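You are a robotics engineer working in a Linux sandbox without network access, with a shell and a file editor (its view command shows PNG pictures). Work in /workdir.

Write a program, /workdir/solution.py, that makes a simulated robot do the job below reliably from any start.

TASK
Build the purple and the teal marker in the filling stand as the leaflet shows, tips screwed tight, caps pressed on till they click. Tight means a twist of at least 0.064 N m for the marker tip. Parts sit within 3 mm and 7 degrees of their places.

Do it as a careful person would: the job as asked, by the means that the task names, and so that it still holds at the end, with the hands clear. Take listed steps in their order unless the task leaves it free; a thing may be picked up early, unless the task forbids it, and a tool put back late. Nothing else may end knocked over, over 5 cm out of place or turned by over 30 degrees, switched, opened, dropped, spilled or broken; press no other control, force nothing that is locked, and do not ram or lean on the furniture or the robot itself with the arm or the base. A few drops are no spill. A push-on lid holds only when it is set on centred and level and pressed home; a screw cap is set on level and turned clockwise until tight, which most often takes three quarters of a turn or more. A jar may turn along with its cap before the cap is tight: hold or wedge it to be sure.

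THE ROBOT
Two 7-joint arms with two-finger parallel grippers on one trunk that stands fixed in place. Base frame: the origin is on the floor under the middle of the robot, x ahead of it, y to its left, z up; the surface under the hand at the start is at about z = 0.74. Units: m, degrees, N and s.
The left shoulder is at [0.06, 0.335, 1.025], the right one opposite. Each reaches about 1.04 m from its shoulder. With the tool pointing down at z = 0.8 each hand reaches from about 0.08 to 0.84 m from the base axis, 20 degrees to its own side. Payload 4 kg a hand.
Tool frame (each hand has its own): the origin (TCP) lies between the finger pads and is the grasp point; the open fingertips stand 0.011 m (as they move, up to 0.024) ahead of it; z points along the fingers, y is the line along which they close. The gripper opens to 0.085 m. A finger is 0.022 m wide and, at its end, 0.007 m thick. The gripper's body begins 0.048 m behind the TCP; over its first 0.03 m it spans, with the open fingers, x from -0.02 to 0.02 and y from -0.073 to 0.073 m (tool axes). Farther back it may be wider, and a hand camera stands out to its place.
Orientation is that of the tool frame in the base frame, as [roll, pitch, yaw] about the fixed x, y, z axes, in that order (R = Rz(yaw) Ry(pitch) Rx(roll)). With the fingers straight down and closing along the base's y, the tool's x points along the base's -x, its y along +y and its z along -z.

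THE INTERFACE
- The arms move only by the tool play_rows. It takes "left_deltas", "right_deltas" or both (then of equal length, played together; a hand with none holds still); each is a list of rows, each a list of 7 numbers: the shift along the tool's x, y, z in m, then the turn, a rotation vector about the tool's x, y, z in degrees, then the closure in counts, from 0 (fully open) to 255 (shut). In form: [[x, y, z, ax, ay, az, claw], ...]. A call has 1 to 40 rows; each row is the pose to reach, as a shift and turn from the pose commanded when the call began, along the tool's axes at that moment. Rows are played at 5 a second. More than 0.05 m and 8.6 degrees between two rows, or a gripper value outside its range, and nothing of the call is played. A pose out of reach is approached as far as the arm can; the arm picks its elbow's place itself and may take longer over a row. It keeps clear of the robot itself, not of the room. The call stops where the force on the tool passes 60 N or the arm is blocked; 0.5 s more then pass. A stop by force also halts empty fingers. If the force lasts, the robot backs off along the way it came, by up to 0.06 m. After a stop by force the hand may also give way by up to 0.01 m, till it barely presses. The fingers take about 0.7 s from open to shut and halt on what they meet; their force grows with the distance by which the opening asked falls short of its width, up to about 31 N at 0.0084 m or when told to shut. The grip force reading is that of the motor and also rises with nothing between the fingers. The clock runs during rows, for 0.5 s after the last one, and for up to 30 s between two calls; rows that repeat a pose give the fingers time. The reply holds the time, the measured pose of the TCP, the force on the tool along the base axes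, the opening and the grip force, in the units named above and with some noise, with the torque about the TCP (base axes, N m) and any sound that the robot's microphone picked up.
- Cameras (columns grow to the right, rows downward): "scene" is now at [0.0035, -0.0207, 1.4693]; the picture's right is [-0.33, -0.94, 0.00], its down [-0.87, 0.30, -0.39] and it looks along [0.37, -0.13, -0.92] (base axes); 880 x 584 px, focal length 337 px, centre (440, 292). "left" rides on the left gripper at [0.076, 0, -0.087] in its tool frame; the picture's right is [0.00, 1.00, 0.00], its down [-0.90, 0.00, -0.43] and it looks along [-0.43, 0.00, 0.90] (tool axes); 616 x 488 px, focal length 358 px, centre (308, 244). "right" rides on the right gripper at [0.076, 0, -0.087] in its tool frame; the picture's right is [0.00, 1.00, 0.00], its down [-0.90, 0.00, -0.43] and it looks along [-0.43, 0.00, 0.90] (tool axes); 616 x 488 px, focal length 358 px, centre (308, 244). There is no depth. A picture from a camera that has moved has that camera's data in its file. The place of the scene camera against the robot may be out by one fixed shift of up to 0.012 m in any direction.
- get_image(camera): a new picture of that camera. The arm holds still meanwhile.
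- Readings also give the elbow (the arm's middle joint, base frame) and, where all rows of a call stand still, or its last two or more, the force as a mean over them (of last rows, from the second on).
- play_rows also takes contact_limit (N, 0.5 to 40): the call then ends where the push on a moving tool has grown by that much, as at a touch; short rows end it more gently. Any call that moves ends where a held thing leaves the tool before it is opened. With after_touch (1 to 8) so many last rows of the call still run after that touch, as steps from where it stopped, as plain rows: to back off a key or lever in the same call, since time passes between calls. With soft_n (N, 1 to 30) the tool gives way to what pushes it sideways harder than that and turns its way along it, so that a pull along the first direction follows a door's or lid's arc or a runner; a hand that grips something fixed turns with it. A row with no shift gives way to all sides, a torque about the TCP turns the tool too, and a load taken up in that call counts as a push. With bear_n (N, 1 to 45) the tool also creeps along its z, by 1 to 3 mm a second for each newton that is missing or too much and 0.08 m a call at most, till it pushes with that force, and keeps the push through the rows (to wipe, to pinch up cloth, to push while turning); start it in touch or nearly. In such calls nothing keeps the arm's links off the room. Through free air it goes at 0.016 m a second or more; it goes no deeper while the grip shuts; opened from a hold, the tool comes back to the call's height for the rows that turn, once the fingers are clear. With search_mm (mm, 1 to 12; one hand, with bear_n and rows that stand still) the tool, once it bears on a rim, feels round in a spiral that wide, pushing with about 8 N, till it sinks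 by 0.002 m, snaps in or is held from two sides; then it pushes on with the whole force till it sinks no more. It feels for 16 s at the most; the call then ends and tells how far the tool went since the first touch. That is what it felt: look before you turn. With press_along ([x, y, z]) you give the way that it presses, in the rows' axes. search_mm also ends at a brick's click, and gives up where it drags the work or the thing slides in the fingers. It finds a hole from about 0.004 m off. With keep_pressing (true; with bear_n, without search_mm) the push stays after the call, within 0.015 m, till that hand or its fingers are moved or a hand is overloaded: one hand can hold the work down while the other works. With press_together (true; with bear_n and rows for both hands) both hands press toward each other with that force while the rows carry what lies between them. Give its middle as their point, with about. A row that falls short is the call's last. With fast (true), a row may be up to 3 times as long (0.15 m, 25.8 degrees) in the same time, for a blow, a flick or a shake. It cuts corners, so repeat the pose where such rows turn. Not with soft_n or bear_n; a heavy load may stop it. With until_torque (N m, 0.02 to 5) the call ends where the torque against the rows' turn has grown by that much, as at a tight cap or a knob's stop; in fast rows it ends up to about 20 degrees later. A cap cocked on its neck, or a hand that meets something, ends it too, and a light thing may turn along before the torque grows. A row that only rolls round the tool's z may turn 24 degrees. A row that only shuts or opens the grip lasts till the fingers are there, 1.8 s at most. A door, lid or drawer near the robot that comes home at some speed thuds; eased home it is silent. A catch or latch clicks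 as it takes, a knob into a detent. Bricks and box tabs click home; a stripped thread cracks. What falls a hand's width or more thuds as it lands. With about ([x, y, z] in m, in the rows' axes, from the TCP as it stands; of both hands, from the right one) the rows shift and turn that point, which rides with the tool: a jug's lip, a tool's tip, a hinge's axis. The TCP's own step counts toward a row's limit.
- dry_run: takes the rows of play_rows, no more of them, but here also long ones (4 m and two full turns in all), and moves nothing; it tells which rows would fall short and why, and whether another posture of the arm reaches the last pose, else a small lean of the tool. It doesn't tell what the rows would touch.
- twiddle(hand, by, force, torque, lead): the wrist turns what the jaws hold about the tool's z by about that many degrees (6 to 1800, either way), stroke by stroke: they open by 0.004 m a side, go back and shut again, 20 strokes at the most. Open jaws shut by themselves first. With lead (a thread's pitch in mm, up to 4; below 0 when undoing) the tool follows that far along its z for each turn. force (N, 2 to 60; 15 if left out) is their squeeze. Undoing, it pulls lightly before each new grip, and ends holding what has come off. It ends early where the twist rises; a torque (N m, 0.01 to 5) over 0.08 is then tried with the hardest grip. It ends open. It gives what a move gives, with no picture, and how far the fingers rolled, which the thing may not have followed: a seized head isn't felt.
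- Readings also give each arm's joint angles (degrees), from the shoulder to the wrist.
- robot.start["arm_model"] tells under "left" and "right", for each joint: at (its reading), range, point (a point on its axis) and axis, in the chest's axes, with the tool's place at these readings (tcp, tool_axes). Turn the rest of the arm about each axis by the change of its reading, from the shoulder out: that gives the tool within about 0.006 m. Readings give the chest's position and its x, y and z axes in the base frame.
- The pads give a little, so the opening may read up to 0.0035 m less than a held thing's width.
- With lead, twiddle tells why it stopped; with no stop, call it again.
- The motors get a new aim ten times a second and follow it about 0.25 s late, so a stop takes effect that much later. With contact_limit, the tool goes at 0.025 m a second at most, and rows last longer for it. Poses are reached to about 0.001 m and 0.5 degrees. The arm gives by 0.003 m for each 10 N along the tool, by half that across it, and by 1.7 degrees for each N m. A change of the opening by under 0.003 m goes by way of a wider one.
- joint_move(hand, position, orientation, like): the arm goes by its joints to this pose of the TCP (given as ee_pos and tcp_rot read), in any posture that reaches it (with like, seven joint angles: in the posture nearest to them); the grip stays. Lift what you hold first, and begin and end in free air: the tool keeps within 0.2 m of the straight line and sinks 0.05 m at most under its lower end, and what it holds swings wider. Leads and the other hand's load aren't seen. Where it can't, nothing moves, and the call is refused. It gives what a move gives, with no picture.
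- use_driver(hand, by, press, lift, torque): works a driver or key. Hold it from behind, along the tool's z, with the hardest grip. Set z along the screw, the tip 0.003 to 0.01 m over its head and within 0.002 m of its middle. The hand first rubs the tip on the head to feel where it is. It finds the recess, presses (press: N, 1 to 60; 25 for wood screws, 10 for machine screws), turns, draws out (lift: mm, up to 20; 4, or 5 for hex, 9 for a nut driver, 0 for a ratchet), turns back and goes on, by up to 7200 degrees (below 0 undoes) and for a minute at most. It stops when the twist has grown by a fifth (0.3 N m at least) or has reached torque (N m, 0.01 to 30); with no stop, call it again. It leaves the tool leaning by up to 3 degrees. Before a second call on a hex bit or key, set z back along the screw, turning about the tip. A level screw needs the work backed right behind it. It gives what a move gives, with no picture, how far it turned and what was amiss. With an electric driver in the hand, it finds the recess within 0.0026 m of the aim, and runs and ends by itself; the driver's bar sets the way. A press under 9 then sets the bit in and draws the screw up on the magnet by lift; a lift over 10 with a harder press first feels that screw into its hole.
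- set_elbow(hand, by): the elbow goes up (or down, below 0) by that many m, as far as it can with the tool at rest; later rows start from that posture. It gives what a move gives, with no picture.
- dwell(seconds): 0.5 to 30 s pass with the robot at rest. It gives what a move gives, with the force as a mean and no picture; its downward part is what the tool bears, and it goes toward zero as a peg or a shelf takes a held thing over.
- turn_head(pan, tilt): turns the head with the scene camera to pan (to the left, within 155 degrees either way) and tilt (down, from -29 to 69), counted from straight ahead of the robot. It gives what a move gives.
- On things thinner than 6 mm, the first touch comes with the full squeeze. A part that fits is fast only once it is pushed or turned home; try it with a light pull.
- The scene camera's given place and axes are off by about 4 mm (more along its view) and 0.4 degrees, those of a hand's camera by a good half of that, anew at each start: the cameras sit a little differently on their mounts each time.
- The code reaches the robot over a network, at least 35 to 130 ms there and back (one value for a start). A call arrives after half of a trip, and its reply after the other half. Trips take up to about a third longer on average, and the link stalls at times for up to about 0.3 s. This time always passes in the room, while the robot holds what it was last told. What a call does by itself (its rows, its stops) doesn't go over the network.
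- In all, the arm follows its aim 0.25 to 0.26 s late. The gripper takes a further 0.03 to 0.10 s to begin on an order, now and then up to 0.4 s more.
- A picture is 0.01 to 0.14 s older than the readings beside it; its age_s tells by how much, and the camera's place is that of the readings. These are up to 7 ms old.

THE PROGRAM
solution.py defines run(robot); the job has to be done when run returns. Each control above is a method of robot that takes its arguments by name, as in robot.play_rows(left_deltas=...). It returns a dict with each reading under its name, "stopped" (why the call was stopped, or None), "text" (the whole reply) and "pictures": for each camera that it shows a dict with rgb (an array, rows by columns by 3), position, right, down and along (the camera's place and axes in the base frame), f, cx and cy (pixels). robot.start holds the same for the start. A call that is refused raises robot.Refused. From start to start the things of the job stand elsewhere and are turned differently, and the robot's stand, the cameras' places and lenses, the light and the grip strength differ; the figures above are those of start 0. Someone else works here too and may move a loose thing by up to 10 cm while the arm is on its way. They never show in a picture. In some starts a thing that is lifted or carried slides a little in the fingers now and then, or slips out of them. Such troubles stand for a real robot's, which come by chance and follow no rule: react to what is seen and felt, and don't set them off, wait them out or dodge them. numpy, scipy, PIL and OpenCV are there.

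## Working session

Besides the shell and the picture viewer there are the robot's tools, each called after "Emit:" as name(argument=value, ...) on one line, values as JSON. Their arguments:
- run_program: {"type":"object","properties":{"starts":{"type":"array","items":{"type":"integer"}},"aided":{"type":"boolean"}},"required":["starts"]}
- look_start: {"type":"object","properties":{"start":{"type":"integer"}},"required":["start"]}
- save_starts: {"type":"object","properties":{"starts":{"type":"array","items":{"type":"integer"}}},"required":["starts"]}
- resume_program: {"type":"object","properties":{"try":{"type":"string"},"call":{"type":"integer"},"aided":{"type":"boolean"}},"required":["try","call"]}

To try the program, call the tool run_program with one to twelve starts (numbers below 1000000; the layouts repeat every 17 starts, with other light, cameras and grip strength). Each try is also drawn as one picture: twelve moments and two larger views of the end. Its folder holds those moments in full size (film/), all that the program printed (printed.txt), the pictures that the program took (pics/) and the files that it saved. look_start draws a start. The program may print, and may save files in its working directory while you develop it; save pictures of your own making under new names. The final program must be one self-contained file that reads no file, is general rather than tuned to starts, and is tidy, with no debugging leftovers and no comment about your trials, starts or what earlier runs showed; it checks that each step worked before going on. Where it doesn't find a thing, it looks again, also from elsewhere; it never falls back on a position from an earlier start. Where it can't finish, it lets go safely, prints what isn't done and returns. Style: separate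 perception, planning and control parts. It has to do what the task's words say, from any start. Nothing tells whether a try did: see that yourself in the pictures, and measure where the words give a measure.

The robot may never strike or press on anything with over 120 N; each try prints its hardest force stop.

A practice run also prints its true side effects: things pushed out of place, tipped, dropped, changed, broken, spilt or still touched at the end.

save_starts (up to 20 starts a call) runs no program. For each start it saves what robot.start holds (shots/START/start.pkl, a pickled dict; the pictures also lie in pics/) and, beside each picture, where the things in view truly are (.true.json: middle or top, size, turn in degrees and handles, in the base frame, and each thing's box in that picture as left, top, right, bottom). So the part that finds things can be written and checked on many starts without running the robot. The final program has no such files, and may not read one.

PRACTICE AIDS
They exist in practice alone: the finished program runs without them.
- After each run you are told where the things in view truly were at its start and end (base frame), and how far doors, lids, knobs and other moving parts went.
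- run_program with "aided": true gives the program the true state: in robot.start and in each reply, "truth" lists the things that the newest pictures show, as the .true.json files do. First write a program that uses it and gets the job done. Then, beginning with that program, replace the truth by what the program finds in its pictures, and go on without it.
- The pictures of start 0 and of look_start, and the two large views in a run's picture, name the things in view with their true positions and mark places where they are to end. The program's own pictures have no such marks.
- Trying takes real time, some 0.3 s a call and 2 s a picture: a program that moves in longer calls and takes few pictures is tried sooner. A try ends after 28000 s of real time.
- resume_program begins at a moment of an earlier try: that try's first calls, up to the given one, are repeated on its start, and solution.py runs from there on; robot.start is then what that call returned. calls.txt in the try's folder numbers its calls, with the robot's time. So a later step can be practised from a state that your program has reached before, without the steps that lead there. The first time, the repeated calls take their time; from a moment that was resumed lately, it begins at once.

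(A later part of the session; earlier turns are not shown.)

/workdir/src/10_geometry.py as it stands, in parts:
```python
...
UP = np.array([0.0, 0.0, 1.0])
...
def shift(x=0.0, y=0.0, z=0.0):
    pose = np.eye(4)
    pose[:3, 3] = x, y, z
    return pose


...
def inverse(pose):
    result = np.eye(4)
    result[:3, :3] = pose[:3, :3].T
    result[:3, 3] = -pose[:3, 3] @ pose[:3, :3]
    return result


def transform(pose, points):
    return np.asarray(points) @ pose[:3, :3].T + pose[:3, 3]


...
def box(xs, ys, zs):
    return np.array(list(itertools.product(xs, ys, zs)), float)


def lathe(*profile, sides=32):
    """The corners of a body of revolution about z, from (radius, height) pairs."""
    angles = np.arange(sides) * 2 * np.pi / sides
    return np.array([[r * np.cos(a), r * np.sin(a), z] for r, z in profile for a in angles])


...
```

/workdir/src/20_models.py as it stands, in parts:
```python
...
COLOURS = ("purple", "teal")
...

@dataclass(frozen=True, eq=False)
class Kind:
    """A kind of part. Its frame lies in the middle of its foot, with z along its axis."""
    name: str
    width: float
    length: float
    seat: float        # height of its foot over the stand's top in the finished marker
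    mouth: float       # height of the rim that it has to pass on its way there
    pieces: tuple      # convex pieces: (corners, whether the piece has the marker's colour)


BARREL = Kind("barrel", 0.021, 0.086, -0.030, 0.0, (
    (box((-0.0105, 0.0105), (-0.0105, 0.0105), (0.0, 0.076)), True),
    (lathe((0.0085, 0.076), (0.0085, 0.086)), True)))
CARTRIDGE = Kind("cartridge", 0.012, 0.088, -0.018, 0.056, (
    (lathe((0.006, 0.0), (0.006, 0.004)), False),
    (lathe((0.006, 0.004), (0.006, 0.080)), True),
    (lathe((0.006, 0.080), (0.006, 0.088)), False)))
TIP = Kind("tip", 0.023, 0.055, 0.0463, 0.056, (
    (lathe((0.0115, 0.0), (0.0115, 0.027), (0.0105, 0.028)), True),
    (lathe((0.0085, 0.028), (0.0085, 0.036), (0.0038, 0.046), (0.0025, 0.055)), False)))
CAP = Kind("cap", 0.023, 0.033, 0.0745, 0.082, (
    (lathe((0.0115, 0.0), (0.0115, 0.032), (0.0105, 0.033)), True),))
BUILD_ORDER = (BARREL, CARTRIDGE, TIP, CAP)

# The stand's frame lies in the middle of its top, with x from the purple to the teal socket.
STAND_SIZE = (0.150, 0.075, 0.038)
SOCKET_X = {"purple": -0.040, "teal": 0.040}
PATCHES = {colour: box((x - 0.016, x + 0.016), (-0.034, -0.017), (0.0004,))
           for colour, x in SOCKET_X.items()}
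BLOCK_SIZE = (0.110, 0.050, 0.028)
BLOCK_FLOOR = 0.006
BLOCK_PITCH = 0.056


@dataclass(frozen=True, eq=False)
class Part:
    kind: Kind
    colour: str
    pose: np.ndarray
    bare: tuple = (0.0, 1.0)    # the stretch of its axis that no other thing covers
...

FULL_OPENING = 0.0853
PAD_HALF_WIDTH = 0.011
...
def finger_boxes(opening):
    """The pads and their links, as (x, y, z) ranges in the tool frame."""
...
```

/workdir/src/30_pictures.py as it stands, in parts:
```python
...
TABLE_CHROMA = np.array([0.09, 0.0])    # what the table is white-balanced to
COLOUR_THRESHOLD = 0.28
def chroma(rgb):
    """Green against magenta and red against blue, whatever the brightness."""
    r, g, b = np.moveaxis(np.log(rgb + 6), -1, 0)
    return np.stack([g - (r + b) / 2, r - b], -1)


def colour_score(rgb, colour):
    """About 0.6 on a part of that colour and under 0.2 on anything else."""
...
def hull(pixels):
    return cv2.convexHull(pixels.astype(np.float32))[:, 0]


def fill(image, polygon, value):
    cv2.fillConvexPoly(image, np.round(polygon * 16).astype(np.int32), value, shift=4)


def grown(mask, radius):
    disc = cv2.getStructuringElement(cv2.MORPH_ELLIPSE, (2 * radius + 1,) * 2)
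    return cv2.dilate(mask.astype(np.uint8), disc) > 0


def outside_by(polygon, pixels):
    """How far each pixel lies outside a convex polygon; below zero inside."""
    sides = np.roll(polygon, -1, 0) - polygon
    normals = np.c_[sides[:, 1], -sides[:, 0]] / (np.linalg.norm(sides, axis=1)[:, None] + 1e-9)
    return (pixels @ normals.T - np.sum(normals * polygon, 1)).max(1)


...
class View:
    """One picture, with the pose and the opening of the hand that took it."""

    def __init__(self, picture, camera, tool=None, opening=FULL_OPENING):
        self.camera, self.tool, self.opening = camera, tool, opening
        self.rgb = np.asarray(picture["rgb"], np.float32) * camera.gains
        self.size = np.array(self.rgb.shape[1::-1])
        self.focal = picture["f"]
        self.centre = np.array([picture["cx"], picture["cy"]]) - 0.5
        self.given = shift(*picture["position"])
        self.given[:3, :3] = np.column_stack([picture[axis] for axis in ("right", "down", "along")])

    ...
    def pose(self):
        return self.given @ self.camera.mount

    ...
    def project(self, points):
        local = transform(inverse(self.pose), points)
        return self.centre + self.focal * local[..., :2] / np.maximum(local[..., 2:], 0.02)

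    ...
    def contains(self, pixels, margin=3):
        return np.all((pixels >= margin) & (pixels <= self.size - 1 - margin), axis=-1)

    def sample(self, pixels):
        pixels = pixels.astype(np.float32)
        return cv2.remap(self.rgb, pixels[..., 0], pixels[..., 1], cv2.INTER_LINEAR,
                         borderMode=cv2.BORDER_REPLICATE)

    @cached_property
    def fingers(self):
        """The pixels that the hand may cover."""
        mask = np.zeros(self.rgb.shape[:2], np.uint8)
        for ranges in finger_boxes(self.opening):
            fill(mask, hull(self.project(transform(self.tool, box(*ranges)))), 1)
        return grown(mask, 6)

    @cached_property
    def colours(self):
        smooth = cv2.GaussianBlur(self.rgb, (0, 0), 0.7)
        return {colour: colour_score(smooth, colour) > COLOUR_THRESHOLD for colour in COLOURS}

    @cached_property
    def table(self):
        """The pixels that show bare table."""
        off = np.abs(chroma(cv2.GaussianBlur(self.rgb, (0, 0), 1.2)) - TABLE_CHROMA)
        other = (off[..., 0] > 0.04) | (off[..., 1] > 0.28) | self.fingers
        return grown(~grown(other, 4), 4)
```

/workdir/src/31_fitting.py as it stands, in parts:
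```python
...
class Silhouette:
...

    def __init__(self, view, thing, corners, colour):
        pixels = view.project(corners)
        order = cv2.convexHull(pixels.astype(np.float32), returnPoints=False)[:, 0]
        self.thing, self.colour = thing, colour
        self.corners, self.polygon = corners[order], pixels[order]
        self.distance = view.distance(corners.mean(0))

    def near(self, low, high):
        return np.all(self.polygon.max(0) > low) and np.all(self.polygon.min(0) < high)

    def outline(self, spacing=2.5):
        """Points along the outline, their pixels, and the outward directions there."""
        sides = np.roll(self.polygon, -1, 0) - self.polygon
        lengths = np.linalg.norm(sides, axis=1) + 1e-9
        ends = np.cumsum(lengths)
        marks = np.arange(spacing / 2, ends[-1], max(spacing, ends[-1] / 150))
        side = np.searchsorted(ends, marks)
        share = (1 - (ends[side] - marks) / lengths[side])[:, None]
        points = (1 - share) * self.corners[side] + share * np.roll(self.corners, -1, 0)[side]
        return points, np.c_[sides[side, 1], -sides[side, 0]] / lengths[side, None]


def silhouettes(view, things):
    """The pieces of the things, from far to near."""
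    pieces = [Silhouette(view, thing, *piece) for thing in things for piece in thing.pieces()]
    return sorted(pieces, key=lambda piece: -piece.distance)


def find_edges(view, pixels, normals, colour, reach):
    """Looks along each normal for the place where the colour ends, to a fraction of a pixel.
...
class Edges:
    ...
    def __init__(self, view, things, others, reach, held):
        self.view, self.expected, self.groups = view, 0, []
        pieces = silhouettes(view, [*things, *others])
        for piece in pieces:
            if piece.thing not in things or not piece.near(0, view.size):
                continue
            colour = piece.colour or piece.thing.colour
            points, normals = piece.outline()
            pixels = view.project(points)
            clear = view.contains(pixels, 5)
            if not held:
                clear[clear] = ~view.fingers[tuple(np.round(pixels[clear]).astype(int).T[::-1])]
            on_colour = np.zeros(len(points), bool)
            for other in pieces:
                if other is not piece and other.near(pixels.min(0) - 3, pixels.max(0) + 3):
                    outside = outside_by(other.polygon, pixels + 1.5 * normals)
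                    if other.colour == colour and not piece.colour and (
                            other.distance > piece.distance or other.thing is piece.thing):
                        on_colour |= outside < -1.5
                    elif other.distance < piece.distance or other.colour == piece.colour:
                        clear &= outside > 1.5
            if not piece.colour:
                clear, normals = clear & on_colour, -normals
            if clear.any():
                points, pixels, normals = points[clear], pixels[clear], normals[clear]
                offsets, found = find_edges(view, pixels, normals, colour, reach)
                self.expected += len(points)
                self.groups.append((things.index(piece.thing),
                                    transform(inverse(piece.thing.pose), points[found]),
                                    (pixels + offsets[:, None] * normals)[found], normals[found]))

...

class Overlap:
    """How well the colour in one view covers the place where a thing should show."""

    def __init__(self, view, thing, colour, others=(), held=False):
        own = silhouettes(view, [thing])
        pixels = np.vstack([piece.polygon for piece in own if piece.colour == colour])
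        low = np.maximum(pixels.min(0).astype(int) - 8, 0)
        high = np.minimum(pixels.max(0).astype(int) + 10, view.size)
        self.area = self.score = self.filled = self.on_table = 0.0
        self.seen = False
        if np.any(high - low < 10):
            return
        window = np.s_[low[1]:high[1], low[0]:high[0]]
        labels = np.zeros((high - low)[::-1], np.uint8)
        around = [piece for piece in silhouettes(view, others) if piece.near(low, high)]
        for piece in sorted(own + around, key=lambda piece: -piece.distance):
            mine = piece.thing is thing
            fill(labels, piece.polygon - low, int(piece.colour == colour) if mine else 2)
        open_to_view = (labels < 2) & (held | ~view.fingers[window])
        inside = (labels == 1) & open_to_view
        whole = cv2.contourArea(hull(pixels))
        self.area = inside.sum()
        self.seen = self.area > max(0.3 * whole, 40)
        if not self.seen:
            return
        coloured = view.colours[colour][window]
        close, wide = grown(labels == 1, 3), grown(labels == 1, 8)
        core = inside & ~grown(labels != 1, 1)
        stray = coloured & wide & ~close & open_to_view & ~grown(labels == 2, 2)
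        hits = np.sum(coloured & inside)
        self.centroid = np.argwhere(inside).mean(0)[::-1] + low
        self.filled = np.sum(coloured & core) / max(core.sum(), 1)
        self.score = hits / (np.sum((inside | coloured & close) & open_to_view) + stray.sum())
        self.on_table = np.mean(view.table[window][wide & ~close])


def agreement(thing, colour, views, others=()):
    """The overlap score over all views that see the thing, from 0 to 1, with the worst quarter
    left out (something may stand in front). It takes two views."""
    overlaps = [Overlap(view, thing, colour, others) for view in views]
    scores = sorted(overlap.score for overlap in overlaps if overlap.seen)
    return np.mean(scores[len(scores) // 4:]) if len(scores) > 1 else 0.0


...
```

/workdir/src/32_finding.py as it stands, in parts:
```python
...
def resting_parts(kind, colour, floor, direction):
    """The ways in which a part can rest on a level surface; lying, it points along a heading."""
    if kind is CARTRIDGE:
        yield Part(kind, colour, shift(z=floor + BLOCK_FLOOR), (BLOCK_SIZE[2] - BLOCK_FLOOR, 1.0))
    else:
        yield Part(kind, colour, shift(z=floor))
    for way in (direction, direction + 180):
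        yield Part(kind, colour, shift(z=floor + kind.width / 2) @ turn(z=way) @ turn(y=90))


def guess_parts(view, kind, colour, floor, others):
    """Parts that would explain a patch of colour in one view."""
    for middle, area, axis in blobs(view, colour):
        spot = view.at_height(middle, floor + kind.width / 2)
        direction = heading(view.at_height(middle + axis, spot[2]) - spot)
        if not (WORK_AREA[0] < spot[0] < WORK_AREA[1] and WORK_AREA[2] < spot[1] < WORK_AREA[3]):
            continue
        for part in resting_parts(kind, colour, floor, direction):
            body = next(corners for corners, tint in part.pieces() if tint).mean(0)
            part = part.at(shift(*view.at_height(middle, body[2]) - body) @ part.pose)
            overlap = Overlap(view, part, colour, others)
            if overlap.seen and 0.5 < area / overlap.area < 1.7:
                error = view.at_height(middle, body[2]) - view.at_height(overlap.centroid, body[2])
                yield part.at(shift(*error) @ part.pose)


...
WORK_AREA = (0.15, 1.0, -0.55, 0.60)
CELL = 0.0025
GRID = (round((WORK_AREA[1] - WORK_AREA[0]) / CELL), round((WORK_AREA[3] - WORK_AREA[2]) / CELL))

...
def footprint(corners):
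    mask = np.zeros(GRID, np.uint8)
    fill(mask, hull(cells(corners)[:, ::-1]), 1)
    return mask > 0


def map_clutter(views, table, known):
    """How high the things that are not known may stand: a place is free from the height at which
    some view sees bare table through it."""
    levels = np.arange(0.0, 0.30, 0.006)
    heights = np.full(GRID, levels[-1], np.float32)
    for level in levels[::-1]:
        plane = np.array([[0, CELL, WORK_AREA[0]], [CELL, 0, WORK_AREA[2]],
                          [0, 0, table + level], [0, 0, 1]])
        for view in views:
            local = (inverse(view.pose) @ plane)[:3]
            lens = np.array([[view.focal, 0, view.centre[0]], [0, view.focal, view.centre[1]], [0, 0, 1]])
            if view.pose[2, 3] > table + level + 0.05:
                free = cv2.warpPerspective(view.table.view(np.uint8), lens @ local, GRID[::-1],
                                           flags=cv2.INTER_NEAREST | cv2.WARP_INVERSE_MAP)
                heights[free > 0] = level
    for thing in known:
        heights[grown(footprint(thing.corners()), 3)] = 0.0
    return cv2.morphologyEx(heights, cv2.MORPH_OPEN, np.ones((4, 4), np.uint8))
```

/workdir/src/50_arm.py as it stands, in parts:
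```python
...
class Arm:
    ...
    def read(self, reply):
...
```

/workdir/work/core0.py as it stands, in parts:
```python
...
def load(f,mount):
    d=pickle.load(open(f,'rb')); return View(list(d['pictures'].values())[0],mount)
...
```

View /workdir/work/a.png

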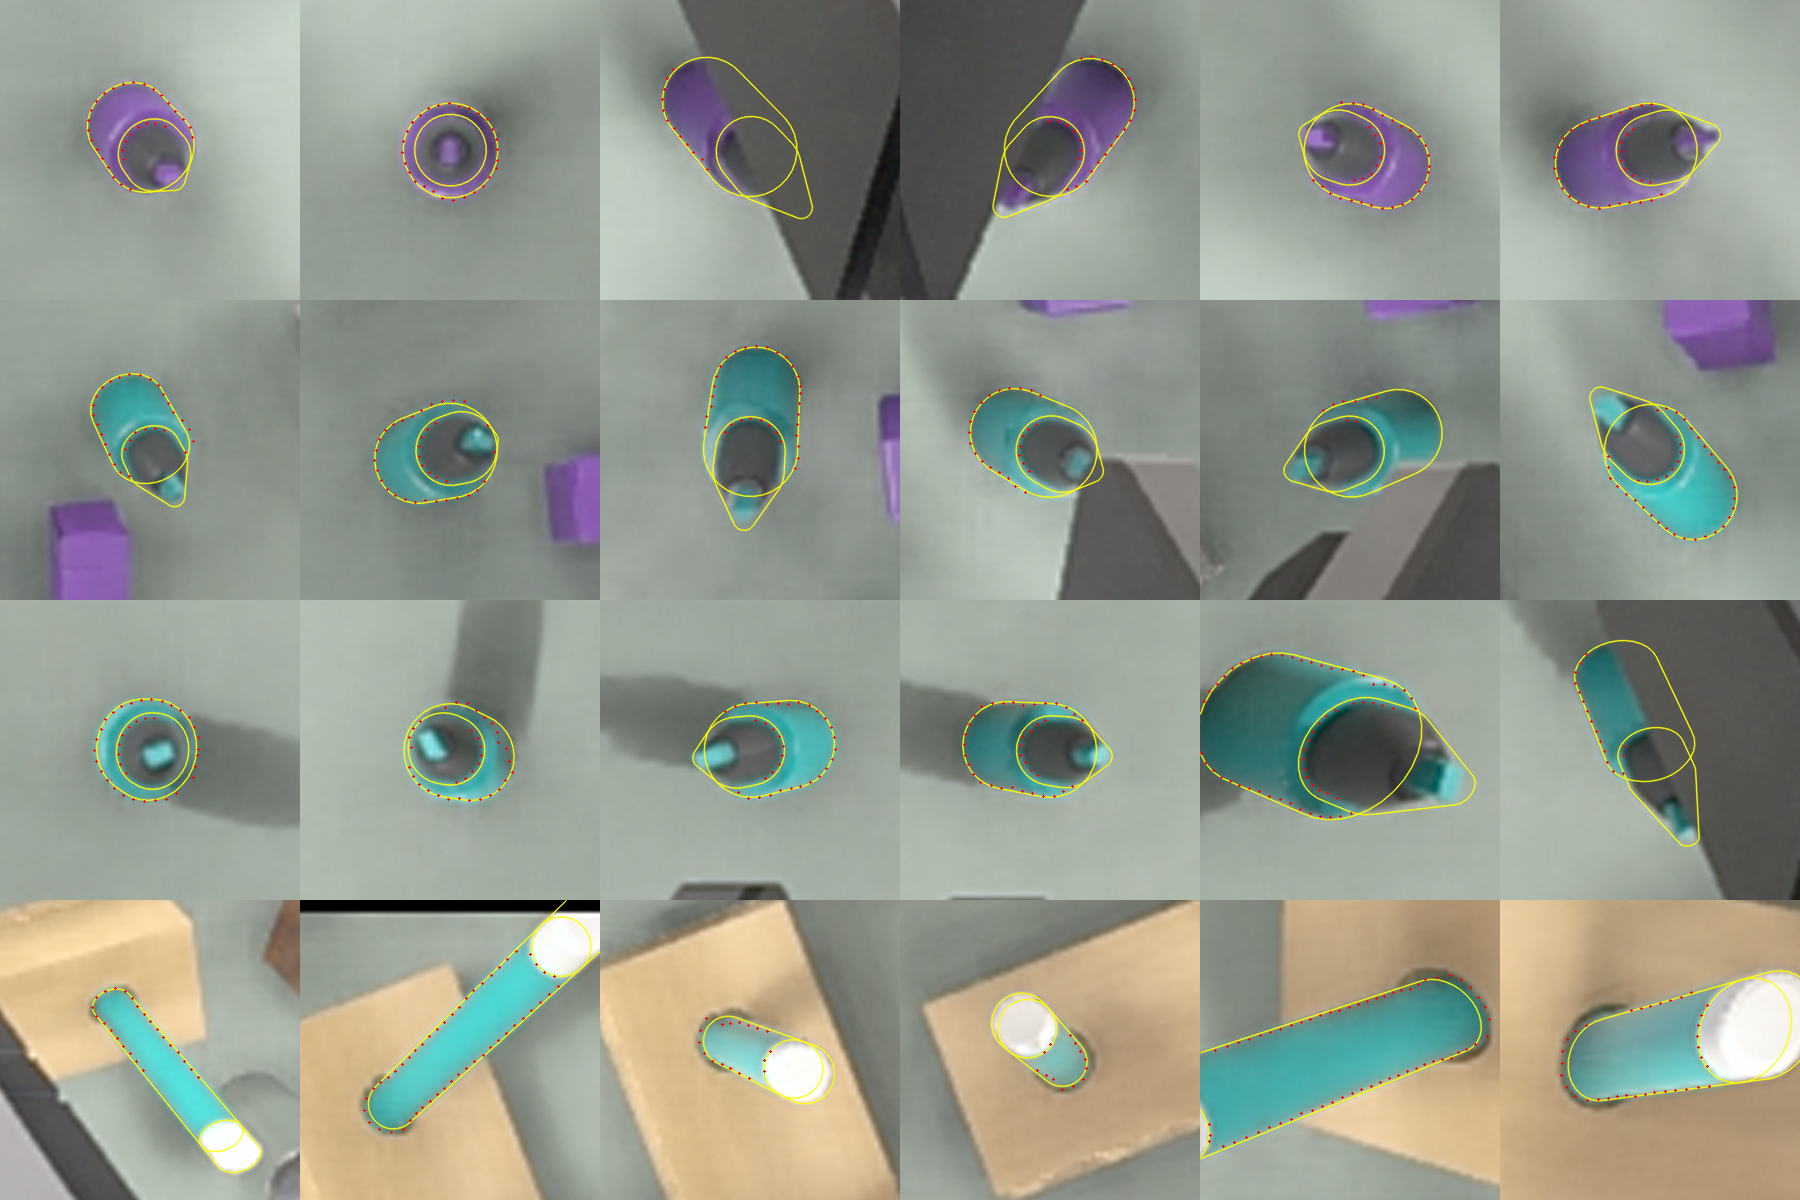

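View /workdir/work/b.png

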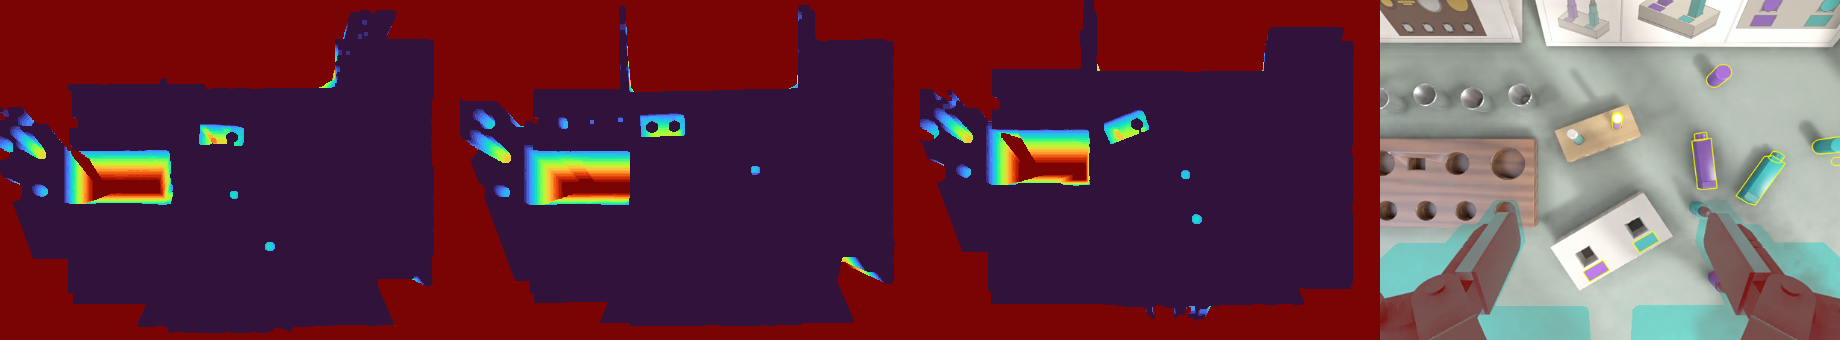

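```bash
cd /workdir; python3 - <<'E'
s=open('src/20_models.py').read()
s=s.replace('''    mouth: float       # height of the rim that it has to pass on its way there
''','''    mouth: float       # height of the rim that it has to pass on its way there
    front: float       # how near to its foot the fingers may come
''')
a=s.index('BARREL = Kind'); b=s.index('BUILD_ORDER')
s=s[:a]+'''BARREL = Kind("barrel", 0.021, 0.086, -0.030, 0.0, 0.036, (
    (box((-0.0105, 0.0105), (-0.0105, 0.0105), (0.0, 0.076)), True),
    (lathe((0.0085, 0.076), (0.0085, 0.086)), True)))
CARTRIDGE = Kind("cartridge", 0.012, 0.088, -0.018, 0.056, 0.065, (
    (lathe((0.006, 0.0), (0.006, 0.004)), False),
    (lathe((0.006, 0.004), (0.006, 0.080)), True),
    (lathe((0.006, 0.080), (0.006, 0.088)), False)))
TIP = Kind("tip", 0.023, 0.055, 0.0463, 0.056, 0.005, (
    (lathe((0.0115, 0.0), (0.0115, 0.027), (0.0105, 0.028)), True),
    (lathe((0.0082, 0.028), (0.0082, 0.034), (0.0038, 0.046)), False),
    (lathe((0.0025, 0.046), (0.0025, 0.054), sides=12), True)))
CAP = Kind("cap", 0.023, 0.033, 0.0745, 0.082, 0.007, (
    (lathe((0.0115, 0.0), (0.0115, 0.032), (0.0105, 0.033)), True),))
'''+s[b:]
a=s.index('@dataclass(frozen=True, eq=False)\nclass Part:'); b=s.index('FULL_OPENING')
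s=s[:a]+'''@dataclass(frozen=True, eq=False)
class Part:
    kind: Kind
    colour: str
    pose: np.ndarray
    bare: tuple = (0.0, 1.0)    # the stretch of its axis that no other thing covers

    def __str__(self):
        return f"{self.colour} {self.kind.name}"

    def at(self, pose):
        return replace(self, pose=pose)

    def pieces(self):
        """The convex pieces that show: (corners in the base frame, colour, whether they have it)."""
        pieces = []
        for corners, coloured in self.kind.pieces:
            heights = np.minimum(np.maximum(corners[:, 2], self.bare[0]), self.bare[1])
            if np.ptp(heights) > 0.001:
                pieces.append((transform(self.pose, np.c_[corners[:, :2], heights]),
                               self.colour, coloured))
        return pieces

    def corners(self):
        return transform(self.pose, np.vstack([corners for corners, _ in self.kind.pieces]))

    def solids(self):
        return [self.corners()]

    def middle(self):
        return transform(self.pose, UP * self.kind.length / 2)

    def lying(self):
        return abs(self.pose[2, 2]) < 0.7


def stacked(parts):
    """The parts of a marker, each cut down to what shows of it."""
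    result = []
    for index, part in enumerate(parts):
        sunk = part.kind.mouth - part.kind.seat if part.kind in (BARREL, CARTRIDGE) else 0.0
        covers = [(inverse(part.pose) @ above.pose)[2, 3]
                  for above in parts[index + 1:] if above.kind in (TIP, CAP)]
        result.append(replace(part, bare=(sunk, min(covers, default=1.0))))
    return result


@dataclass(frozen=True, eq=False)
class Stand:
    pose: np.ndarray
    built: tuple = ()           # the parts that stand in it, with poses in its own frame

    def at(self, pose):
        return replace(self, pose=pose)

    def marker(self, colour):
        return [part.at(self.pose @ part.pose) for part in self.built if part.colour == colour]

    def with_marker(self, colour, parts):
        return replace(self, built=(
            *(part for part in self.built if part.colour != colour),
            *(part.at(inverse(self.pose) @ part.pose) for part in stacked(parts))))

    def seat(self, kind, colour):
        """A part as it sits in the finished marker."""
        barrel = self.marker(colour)[:1] if kind is not BARREL else []
        base = barrel[0].pose if barrel else self.pose @ shift(x=SOCKET_X[colour], z=BARREL.seat)
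        return Part(kind, colour, base @ shift(z=kind.seat - BARREL.seat))

    def parts(self):
        return [part for colour in COLOURS for part in self.marker(colour)]

    def pieces(self):
        return ([(transform(self.pose, PATCHES[colour]), colour, True) for colour in COLOURS]
                + [piece for part in self.parts() for piece in part.pieces()])

    def solids(self):
        x, y, z = STAND_SIZE
        body = transform(self.pose, box((-x / 2, x / 2), (-y / 2, y / 2), (-z, 0.0)))
        return [body] + [part.corners() for part in self.parts()]

    def middle(self):
        return self.pose[:3, 3]


'''+s[b:]
s=s.replace("BLOCK_SIZE = (0.110, 0.050, 0.028)\nBLOCK_FLOOR = 0.006\nBLOCK_PITCH = 0.056\n","BLOCK_HEIGHT = 0.028\nBLOCK_FLOOR = 0.006\n")
open('src/20_models.py','w').write(s)

s=open('src/30_pictures.py').read()
s=s.replace('''    def __init__(self, picture, camera, tool=None, opening=FULL_OPENING):
        self.camera, self.tool, self.opening = camera, tool, opening
''','''    def __init__(self, picture, camera, tool=None, opening=FULL_OPENING, load=None):
        self.camera, self.tool, self.opening, self.load = camera, tool, opening, load
''')
s=s.replace('"""One picture, with the pose and the opening of the hand that took it."""','"""One picture, with the pose, the opening and the load of the hand that took it."""')
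a=s.index('    @cached_property\n    def fingers')
s=s[:a]+'''    @cached_property
    def fingers(self):
        """The pixels that the hand and its load may cover."""
        solids = [box(*ranges) for ranges in finger_boxes(self.opening)]
        if self.load:
            solids += self.load.solids()
        mask = np.zeros(self.rgb.shape[:2], np.uint8)
        for corners in solids:
            fill(mask, hull(self.project(transform(self.tool, corners))), 1)
        return grown(mask, 6)

    @cached_property
    def colours(self):
        smooth = cv2.GaussianBlur(self.rgb, (0, 0), 0.7)
        return {colour: colour_score(smooth, colour) > COLOUR_THRESHOLD for colour in COLOURS}

    @cached_property
    def tint(self):
        return chroma(cv2.GaussianBlur(self.rgb, (0, 0), 1.2)) - TABLE_CHROMA

    @cached_property
    def table(self):
        """The pixels that show bare table."""
        other = np.any(np.abs(self.tint) > (0.04, 0.28), axis=-1) | self.fingers
        return grown(~grown(other, 4), 4)

    @cached_property
    def wood(self):
        """The pixels that show a wooden block or board."""
        other = (self.tint[..., 1] < 0.35) | (self.tint[..., 0] > 0.1) | self.fingers
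        return grown(~grown(other, 4), 4)
'''
open('src/30_pictures.py','w').write(s)

s=open('src/31_fitting.py').read()
s=s.replace("def __init__(self, view, thing, corners, colour):","def __init__(self, view, thing, corners, colour, coloured):")
s=s.replace("self.thing, self.colour = thing, colour","self.thing, self.colour, self.coloured = thing, colour, coloured")
s=s.replace('''"""Points along the outline, their pixels, and the outward directions there."""''','''"""Points along the outline, and the outward directions there in the picture."""''')
a=s.index('            colour = piece.colour or'); b=s.index('                self.expected +=')
s=s[:a]+'''            points, normals = piece.outline()
            pixels = view.project(points)
            clear = view.contains(pixels, 5)
            if not held:
                clear[clear] = ~view.fingers[tuple(np.round(pixels[clear]).astype(int).T[::-1])]
            on_colour = np.zeros(len(points), bool)
            for other in pieces:
                if other is piece or not other.near(pixels.min(0) - 3, pixels.max(0) + 3):
                    continue
                outside = outside_by(other.polygon, pixels + 1.5 * normals)
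                same = other.coloured and other.colour == piece.colour
                if same and not piece.coloured and other.distance > piece.distance:
                    on_colour |= outside < -1.5
                elif same or other.distance < piece.distance:
                    clear &= outside > 1.5
            if not piece.coloured:
                clear, normals = clear & on_colour, -normals
            if clear.any():
                points, pixels, normals = points[clear], pixels[clear], normals[clear]
                offsets, found = find_edges(view, pixels, normals, piece.colour, reach)
'''+s[b:]
a=s.index('class Overlap'); b=s.index('def agreement')
s=s[:a]+'''class Overlap:
    """How well one view shows a thing's pieces of a colour where they should be."""
    COLOURED, PLAIN, HIDDEN = 1, 2, 3

    def __init__(self, view, thing, colour, others=(), held=False):
        pieces = silhouettes(view, [thing, *others])
        own = [piece for piece in pieces if piece.thing is thing and piece.colour == colour]
        pixels = np.vstack([piece.polygon for piece in own])
        low = np.maximum(pixels.min(0).astype(int) - 8, 0)
        high = np.minimum(pixels.max(0).astype(int) + 10, view.size)
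        self.area = self.score = self.filled = self.on_table = 0.0
        self.seen = False
        if np.any(high - low < 10):
            return
        window = np.s_[low[1]:high[1], low[0]:high[0]]
        labels = np.zeros((high - low)[::-1], np.uint8)
        for piece in pieces:
            if piece in own:
                fill(labels, piece.polygon - low, self.COLOURED if piece.coloured else self.PLAIN)
            elif piece.near(low, high):
                fill(labels, piece.polygon - low, self.HIDDEN)
        if not held:
            labels[view.fingers[window]] = self.HIDDEN
        inside, plain, hidden = (labels == k for k in (self.COLOURED, self.PLAIN, self.HIDDEN))
        body = inside | plain
        self.area = inside.sum()
        whole = max(cv2.contourArea(piece.polygon.astype(np.float32)) for piece in own)
        self.seen = body.sum() > max(0.4 * whole, 60)
        if not self.seen:
            return
        coloured, table = view.colours[colour][window], view.table[window]
        around = grown(body, 8) & ~body
        hits = np.sum(inside & coloured) + np.sum(plain & ~coloured & ~table)
        self.filled = hits / body.sum()
        self.score = hits / (body.sum() + np.sum(coloured & around & ~grown(hidden, 2)))
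        self.on_table = np.mean(table[around])
        self.centroid = np.argwhere(inside if inside.any() else body).mean(0)[::-1] + low


'''+s[b:]
open('src/31_fitting.py','w').write(s)

s=open('src/32_finding.py').read()
s=s.replace("(BLOCK_SIZE[2] - BLOCK_FLOOR, 1.0)","(BLOCK_HEIGHT - BLOCK_FLOOR, 1.0)")
s=s.replace("body = next(corners for corners, tint in part.pieces() if tint).mean(0)","body = next(corners for corners, _, coloured in part.pieces() if coloured).mean(0)")
s=s.replace("if overlap.seen and 0.5 < area / overlap.area < 1.7:","if overlap.seen and 0.5 * overlap.area < area < 1.7 * overlap.area:")
a=s.index('def map_clutter')
s=s[:a]+'''def map_clutter(views, table, known):
    """How high the things that are not known may stand. A place is free where some view sees bare
    table through it, or low wooden things below it. What no view clears counts as tall."""
    def plan_of(view, mask, level):
        lens = np.array([[view.focal, 0, view.centre[0]], [0, view.focal, view.centre[1]], [0, 0, 1]])
        plane = np.array([[0, CELL, WORK_AREA[0]], [CELL, 0, WORK_AREA[2]],
                          [0, 0, table + level], [0, 0, 1]])
        return cv2.warpPerspective(mask.view(np.uint8), lens @ (inverse(view.pose) @ plane)[:3],
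                                   GRID[::-1], flags=cv2.INTER_NEAREST | cv2.WARP_INVERSE_MAP)

    heights, mirrors = np.full(GRID, TALL, np.float32), np.zeros(GRID, np.float32)
    for level in np.arange(0.15, -0.001, -0.005):
        low = level < BLOCK_HEIGHT
        free = sum(plan_of(view, view.table if low else view.table | view.wood, level)
                   for view in views) > 0
        heights[free] = level
        if level < 0.05:
            # The sides of a shiny thing mirror the table, so only its top fails to clear.
            looks = sum(plan_of(view, ~view.fingers, level) for view in views)
            mirrors = np.maximum(mirrors, (level + 0.005) * (~free & (looks > 1)), dtype=np.float32)
    heights = np.maximum(heights, mirrors)
    before_table = heights[:round((NEAR_EDGE - WORK_AREA[0]) / CELL)]
    np.minimum(before_table, 0.05, out=before_table)
    for corners in (corners for thing in known for corners in thing.solids()):
        heights[grown(footprint(corners), 3)] = 0.0
    return cv2.morphologyEx(heights, cv2.MORPH_OPEN, np.ones((3, 3), np.uint8))
'''
s=s.replace("CELL = 0.0025\n","NEAR_EDGE = 0.30     # nothing tall stands between the robot and this x\nTALL = 0.6\nCELL = 0.0025\n")
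open('src/32_finding.py','w').write(s)
E
cd work; python3 t7.py 1 2 3 4 5 6 7 8 9 10 11 12
```

```text
1 stand err [ 0.1 -0.3 -0.7] 0.3 True [ 0.8  0.1 -2.7] [0.07 0.1  0.13] 0.28
    8 tcap [0.7 0.2] 0.95 | tbar [ 0.5 -0.1] 0.94 0 | pcap [ 0.2 -0.1] 0.92 | pbar [ 0.6 -0.6] 0.90 1 | pcar [ 0.6 -0.6] 0.87 | tcar [ 0.6 -0.8] 0.80 | ptip [ 0.2 -0. ] 0.77 | ttip [ 0.5 -0.2] 0.77 [0.3 0.1 3.2 0.2]
2 stand err [-0.1  0.6 -0.1] -0.2 True [ 0.2 -2.1  4.2] [ 0.09  0.06 -0.3 ] 0.07
    8 tcap [-0.1  0.7] 0.96 | tbar [-0.6  0.7] 0.95 -0 | pcap [-0.6  0.7] 0.92 | pbar [0.3 0.9] 0.89 0 | pcar [-0.6 -0.2] 0.89 | tcar [-1.3 -0.3] 0.85 | ttip [-0.3  1.2] 0.84 | ptip [-0.3  0.9] 0.83 [0.4 0.1 3.6 0.2]
3 stand err [ 0.2  0.7 -0.5] 0.2 True [-0.7 -2.1 -0.2] [-0.03 -0.21  0.04] 0.25
    8 tcap [-0.6  0.4] 0.95 | tbar [0.5 0.6] 0.94 -1 | pbar [0.2 0.2] 0.92 -0 | pcap [0.  0.2] 0.91 | pcar [-0.1 -0.2] 0.87 | tcar [-0.8  0. ] 0.84 | ttip [-0.6 -0. ] 0.82 | ptip [-0.6  1. ] 0.77 [0.3 0.1 3.1 0.2]
4 stand err [ 1.2 -0.8 -0. ] -0.1 True [-2.4 -1.9 -5.2] [-0.02  0.02  0.06] 0.27
    8 tcap [ 1.4 -0. ] 0.95 | pbar [ 1.4 -0.4] 0.93 1 | tbar [ 1.4 -0.2] 0.92 -0 | pcap [ 1.4 -0.9] 0.89 | pcar [ 0.4 -0.8] 0.87 | tcar [0.4 0. ] 0.83 | ttip [ 1.8 -0.1] 0.80 | ptip [ 1.3 -0.5] 0.78 [0.4 0.1 3.5 0.2]
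5 stand err [-0.   0.2 -0.1] -0.1 True [-0.9 -0.6 -2.4] [-0.05  0.01 -0.13] 0.36
    8 tcap [0.5 1. ] 0.94 | tbar [0.1 1. ] 0.94 -0 | pbar [1.  0.5] 0.91 0 | pcap [ 62.2 114.8] 0.92 -116 | pcar [0.1 1.2] 0.80 | ttip [0.9 0.7] 0.79 | tcar [0.  1.1] 0.76 | ptip [0.9 1.9] 0.76 [0.3 0.1 3.6 0.2]
6 stand err [-0.2  0.   0. ] -0.3 True [ 0.5  1.2 -3.6] [ 0.18 -0.02  0.01] 0.16
    8 tcap [-0.4  0.6] 0.96 | tbar [-0.   0.6] 0.94 -0 | pbar [0.5 0.9] 0.94 0 | pcap [-0.4  0.1] 0.93 | ttip [-0.4  0.4] 0.89 | pcar [-0.   0.1] 0.88 | tcar [-0.7  0. ] 0.84 | ptip [-0.1  0.4] 0.82 [0.4 0.1 3.6 0.2]
7 stand err [-0.4  0.8  0.6] -0.3 True [-0.3 -3.1  1.9] [-0.04  0.19 -0.03] 0.29
    8 tbar [0.1 0.6] 0.96 0 | pbar [-0.2  0.8] 0.93 0 | tcap [-0.3  0.2] 0.93 | pcar [-0.2  0.1] 0.91 | pcap [-0.3  0.1] 0.91 | tcar [-0.9 -0.3] 0.88 | ptip [-0.8  0.9] 0.83 | ttip [-0.2  0. ] 0.83 [0.3 0.1 3.6 0.2]
8 stand err [1. 0. 0.] 0.3 True [ 2.8  0.4 -3.1] [-0.09 -0.13 -0.04] 0.09
    8 tcap [ 0.9 -0.1] 0.95 | tbar [ 1.2 -0.2] 0.95 0 | pbar [1.1 0.5] 0.93 -0 | pcap [ -13.  -117.6] 0.93 -59 | pcar [ 1.  -0.5] 0.87 | tcar [ 1.2 -0.6] 0.84 | ttip [1.3 0.4] 0.82 | ptip [0.8 0.3] 0.82 [0.4 0.1 3.5 0.2]
9 stand err [ 0.3  0.6 -0.3] 0.3 True [ 1.9  0.3 -2.3] [-0.14  0.39  0.17] 0.13
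    8 tbar [1.  0.9] 0.95 -0 | tcap [0.2 1. ] 0.95 | pbar [0.7 0.5] 0.92 -0 | pcap [1.  1.3] 0.89 | pcar [0.  0.7] 0.85 | ttip [0.8 0.6] 0.84 | ptip [0.7 1.1] 0.81 | tcar [0.6 1. ] 0.80 [0.3 0.1 3.8 0.2]
10 stand err [-0.1 -0.2  0.1] -0.1 True [ 1.   1.2 -0.8] [-0.22 -0.1  -0.05] 0.35
    8 tcap [-0.8 -0.3] 0.95 | tbar [-0.1  0.4] 0.94 1 | pbar [-0.6 -0.4] 0.92 1 | ttip [-0.3 -0.7] 0.87 | pcap [-0.6 -0.2] 0.85 | pcar [-0.5 -0.1] 0.84 | tcar [-0.5  0.1] 0.79 | ptip [-0.7  0.1] 0.77 [0.3 0.1 3.3 0.2]
11 stand err [-0.2 -1.1 -0.6] 0.4 True [ 1.3 -0.9 -5.2] [-0.28 -0.28 -0.11] 0.25
    8 tcap [-1.  -0.7] 0.96 | tbar [-0.1 -1.3] 0.95 0 | pbar [-0.6 -0.4] 0.92 -0 | pcap [-0.6 -0.7] 0.91 | pcar [-0.7 -1.3] 0.88 | ttip [-0.6 -1.5] 0.83 | tcar [-1.4 -1.6] 0.82 | ptip [-0.7 -1.3] 0.77 [0.3 0.1 3.  0.2]
12 stand err [ 0.2 -0.3  0. ] -0.3 True [-1.2  1.8  0.9] [-0.12  0.16 -0.12] 0.41
    8 tcap [ 0.6 -0.2] 0.95 | tbar [ 1.2 -0.2] 0.93 -0 | pbar [0.6 0. ] 0.93 0 | pcap [-0.2 -0.6] 0.87 | pcar [ 0.2 -0.1] 0.87 | ttip [0.4 0.2] 0.84 | tcar [ 0.  -0.1] 0.80 | ptip [0.3 0.4] 0.79 [0.3 0.1 3.2 0.2]
```

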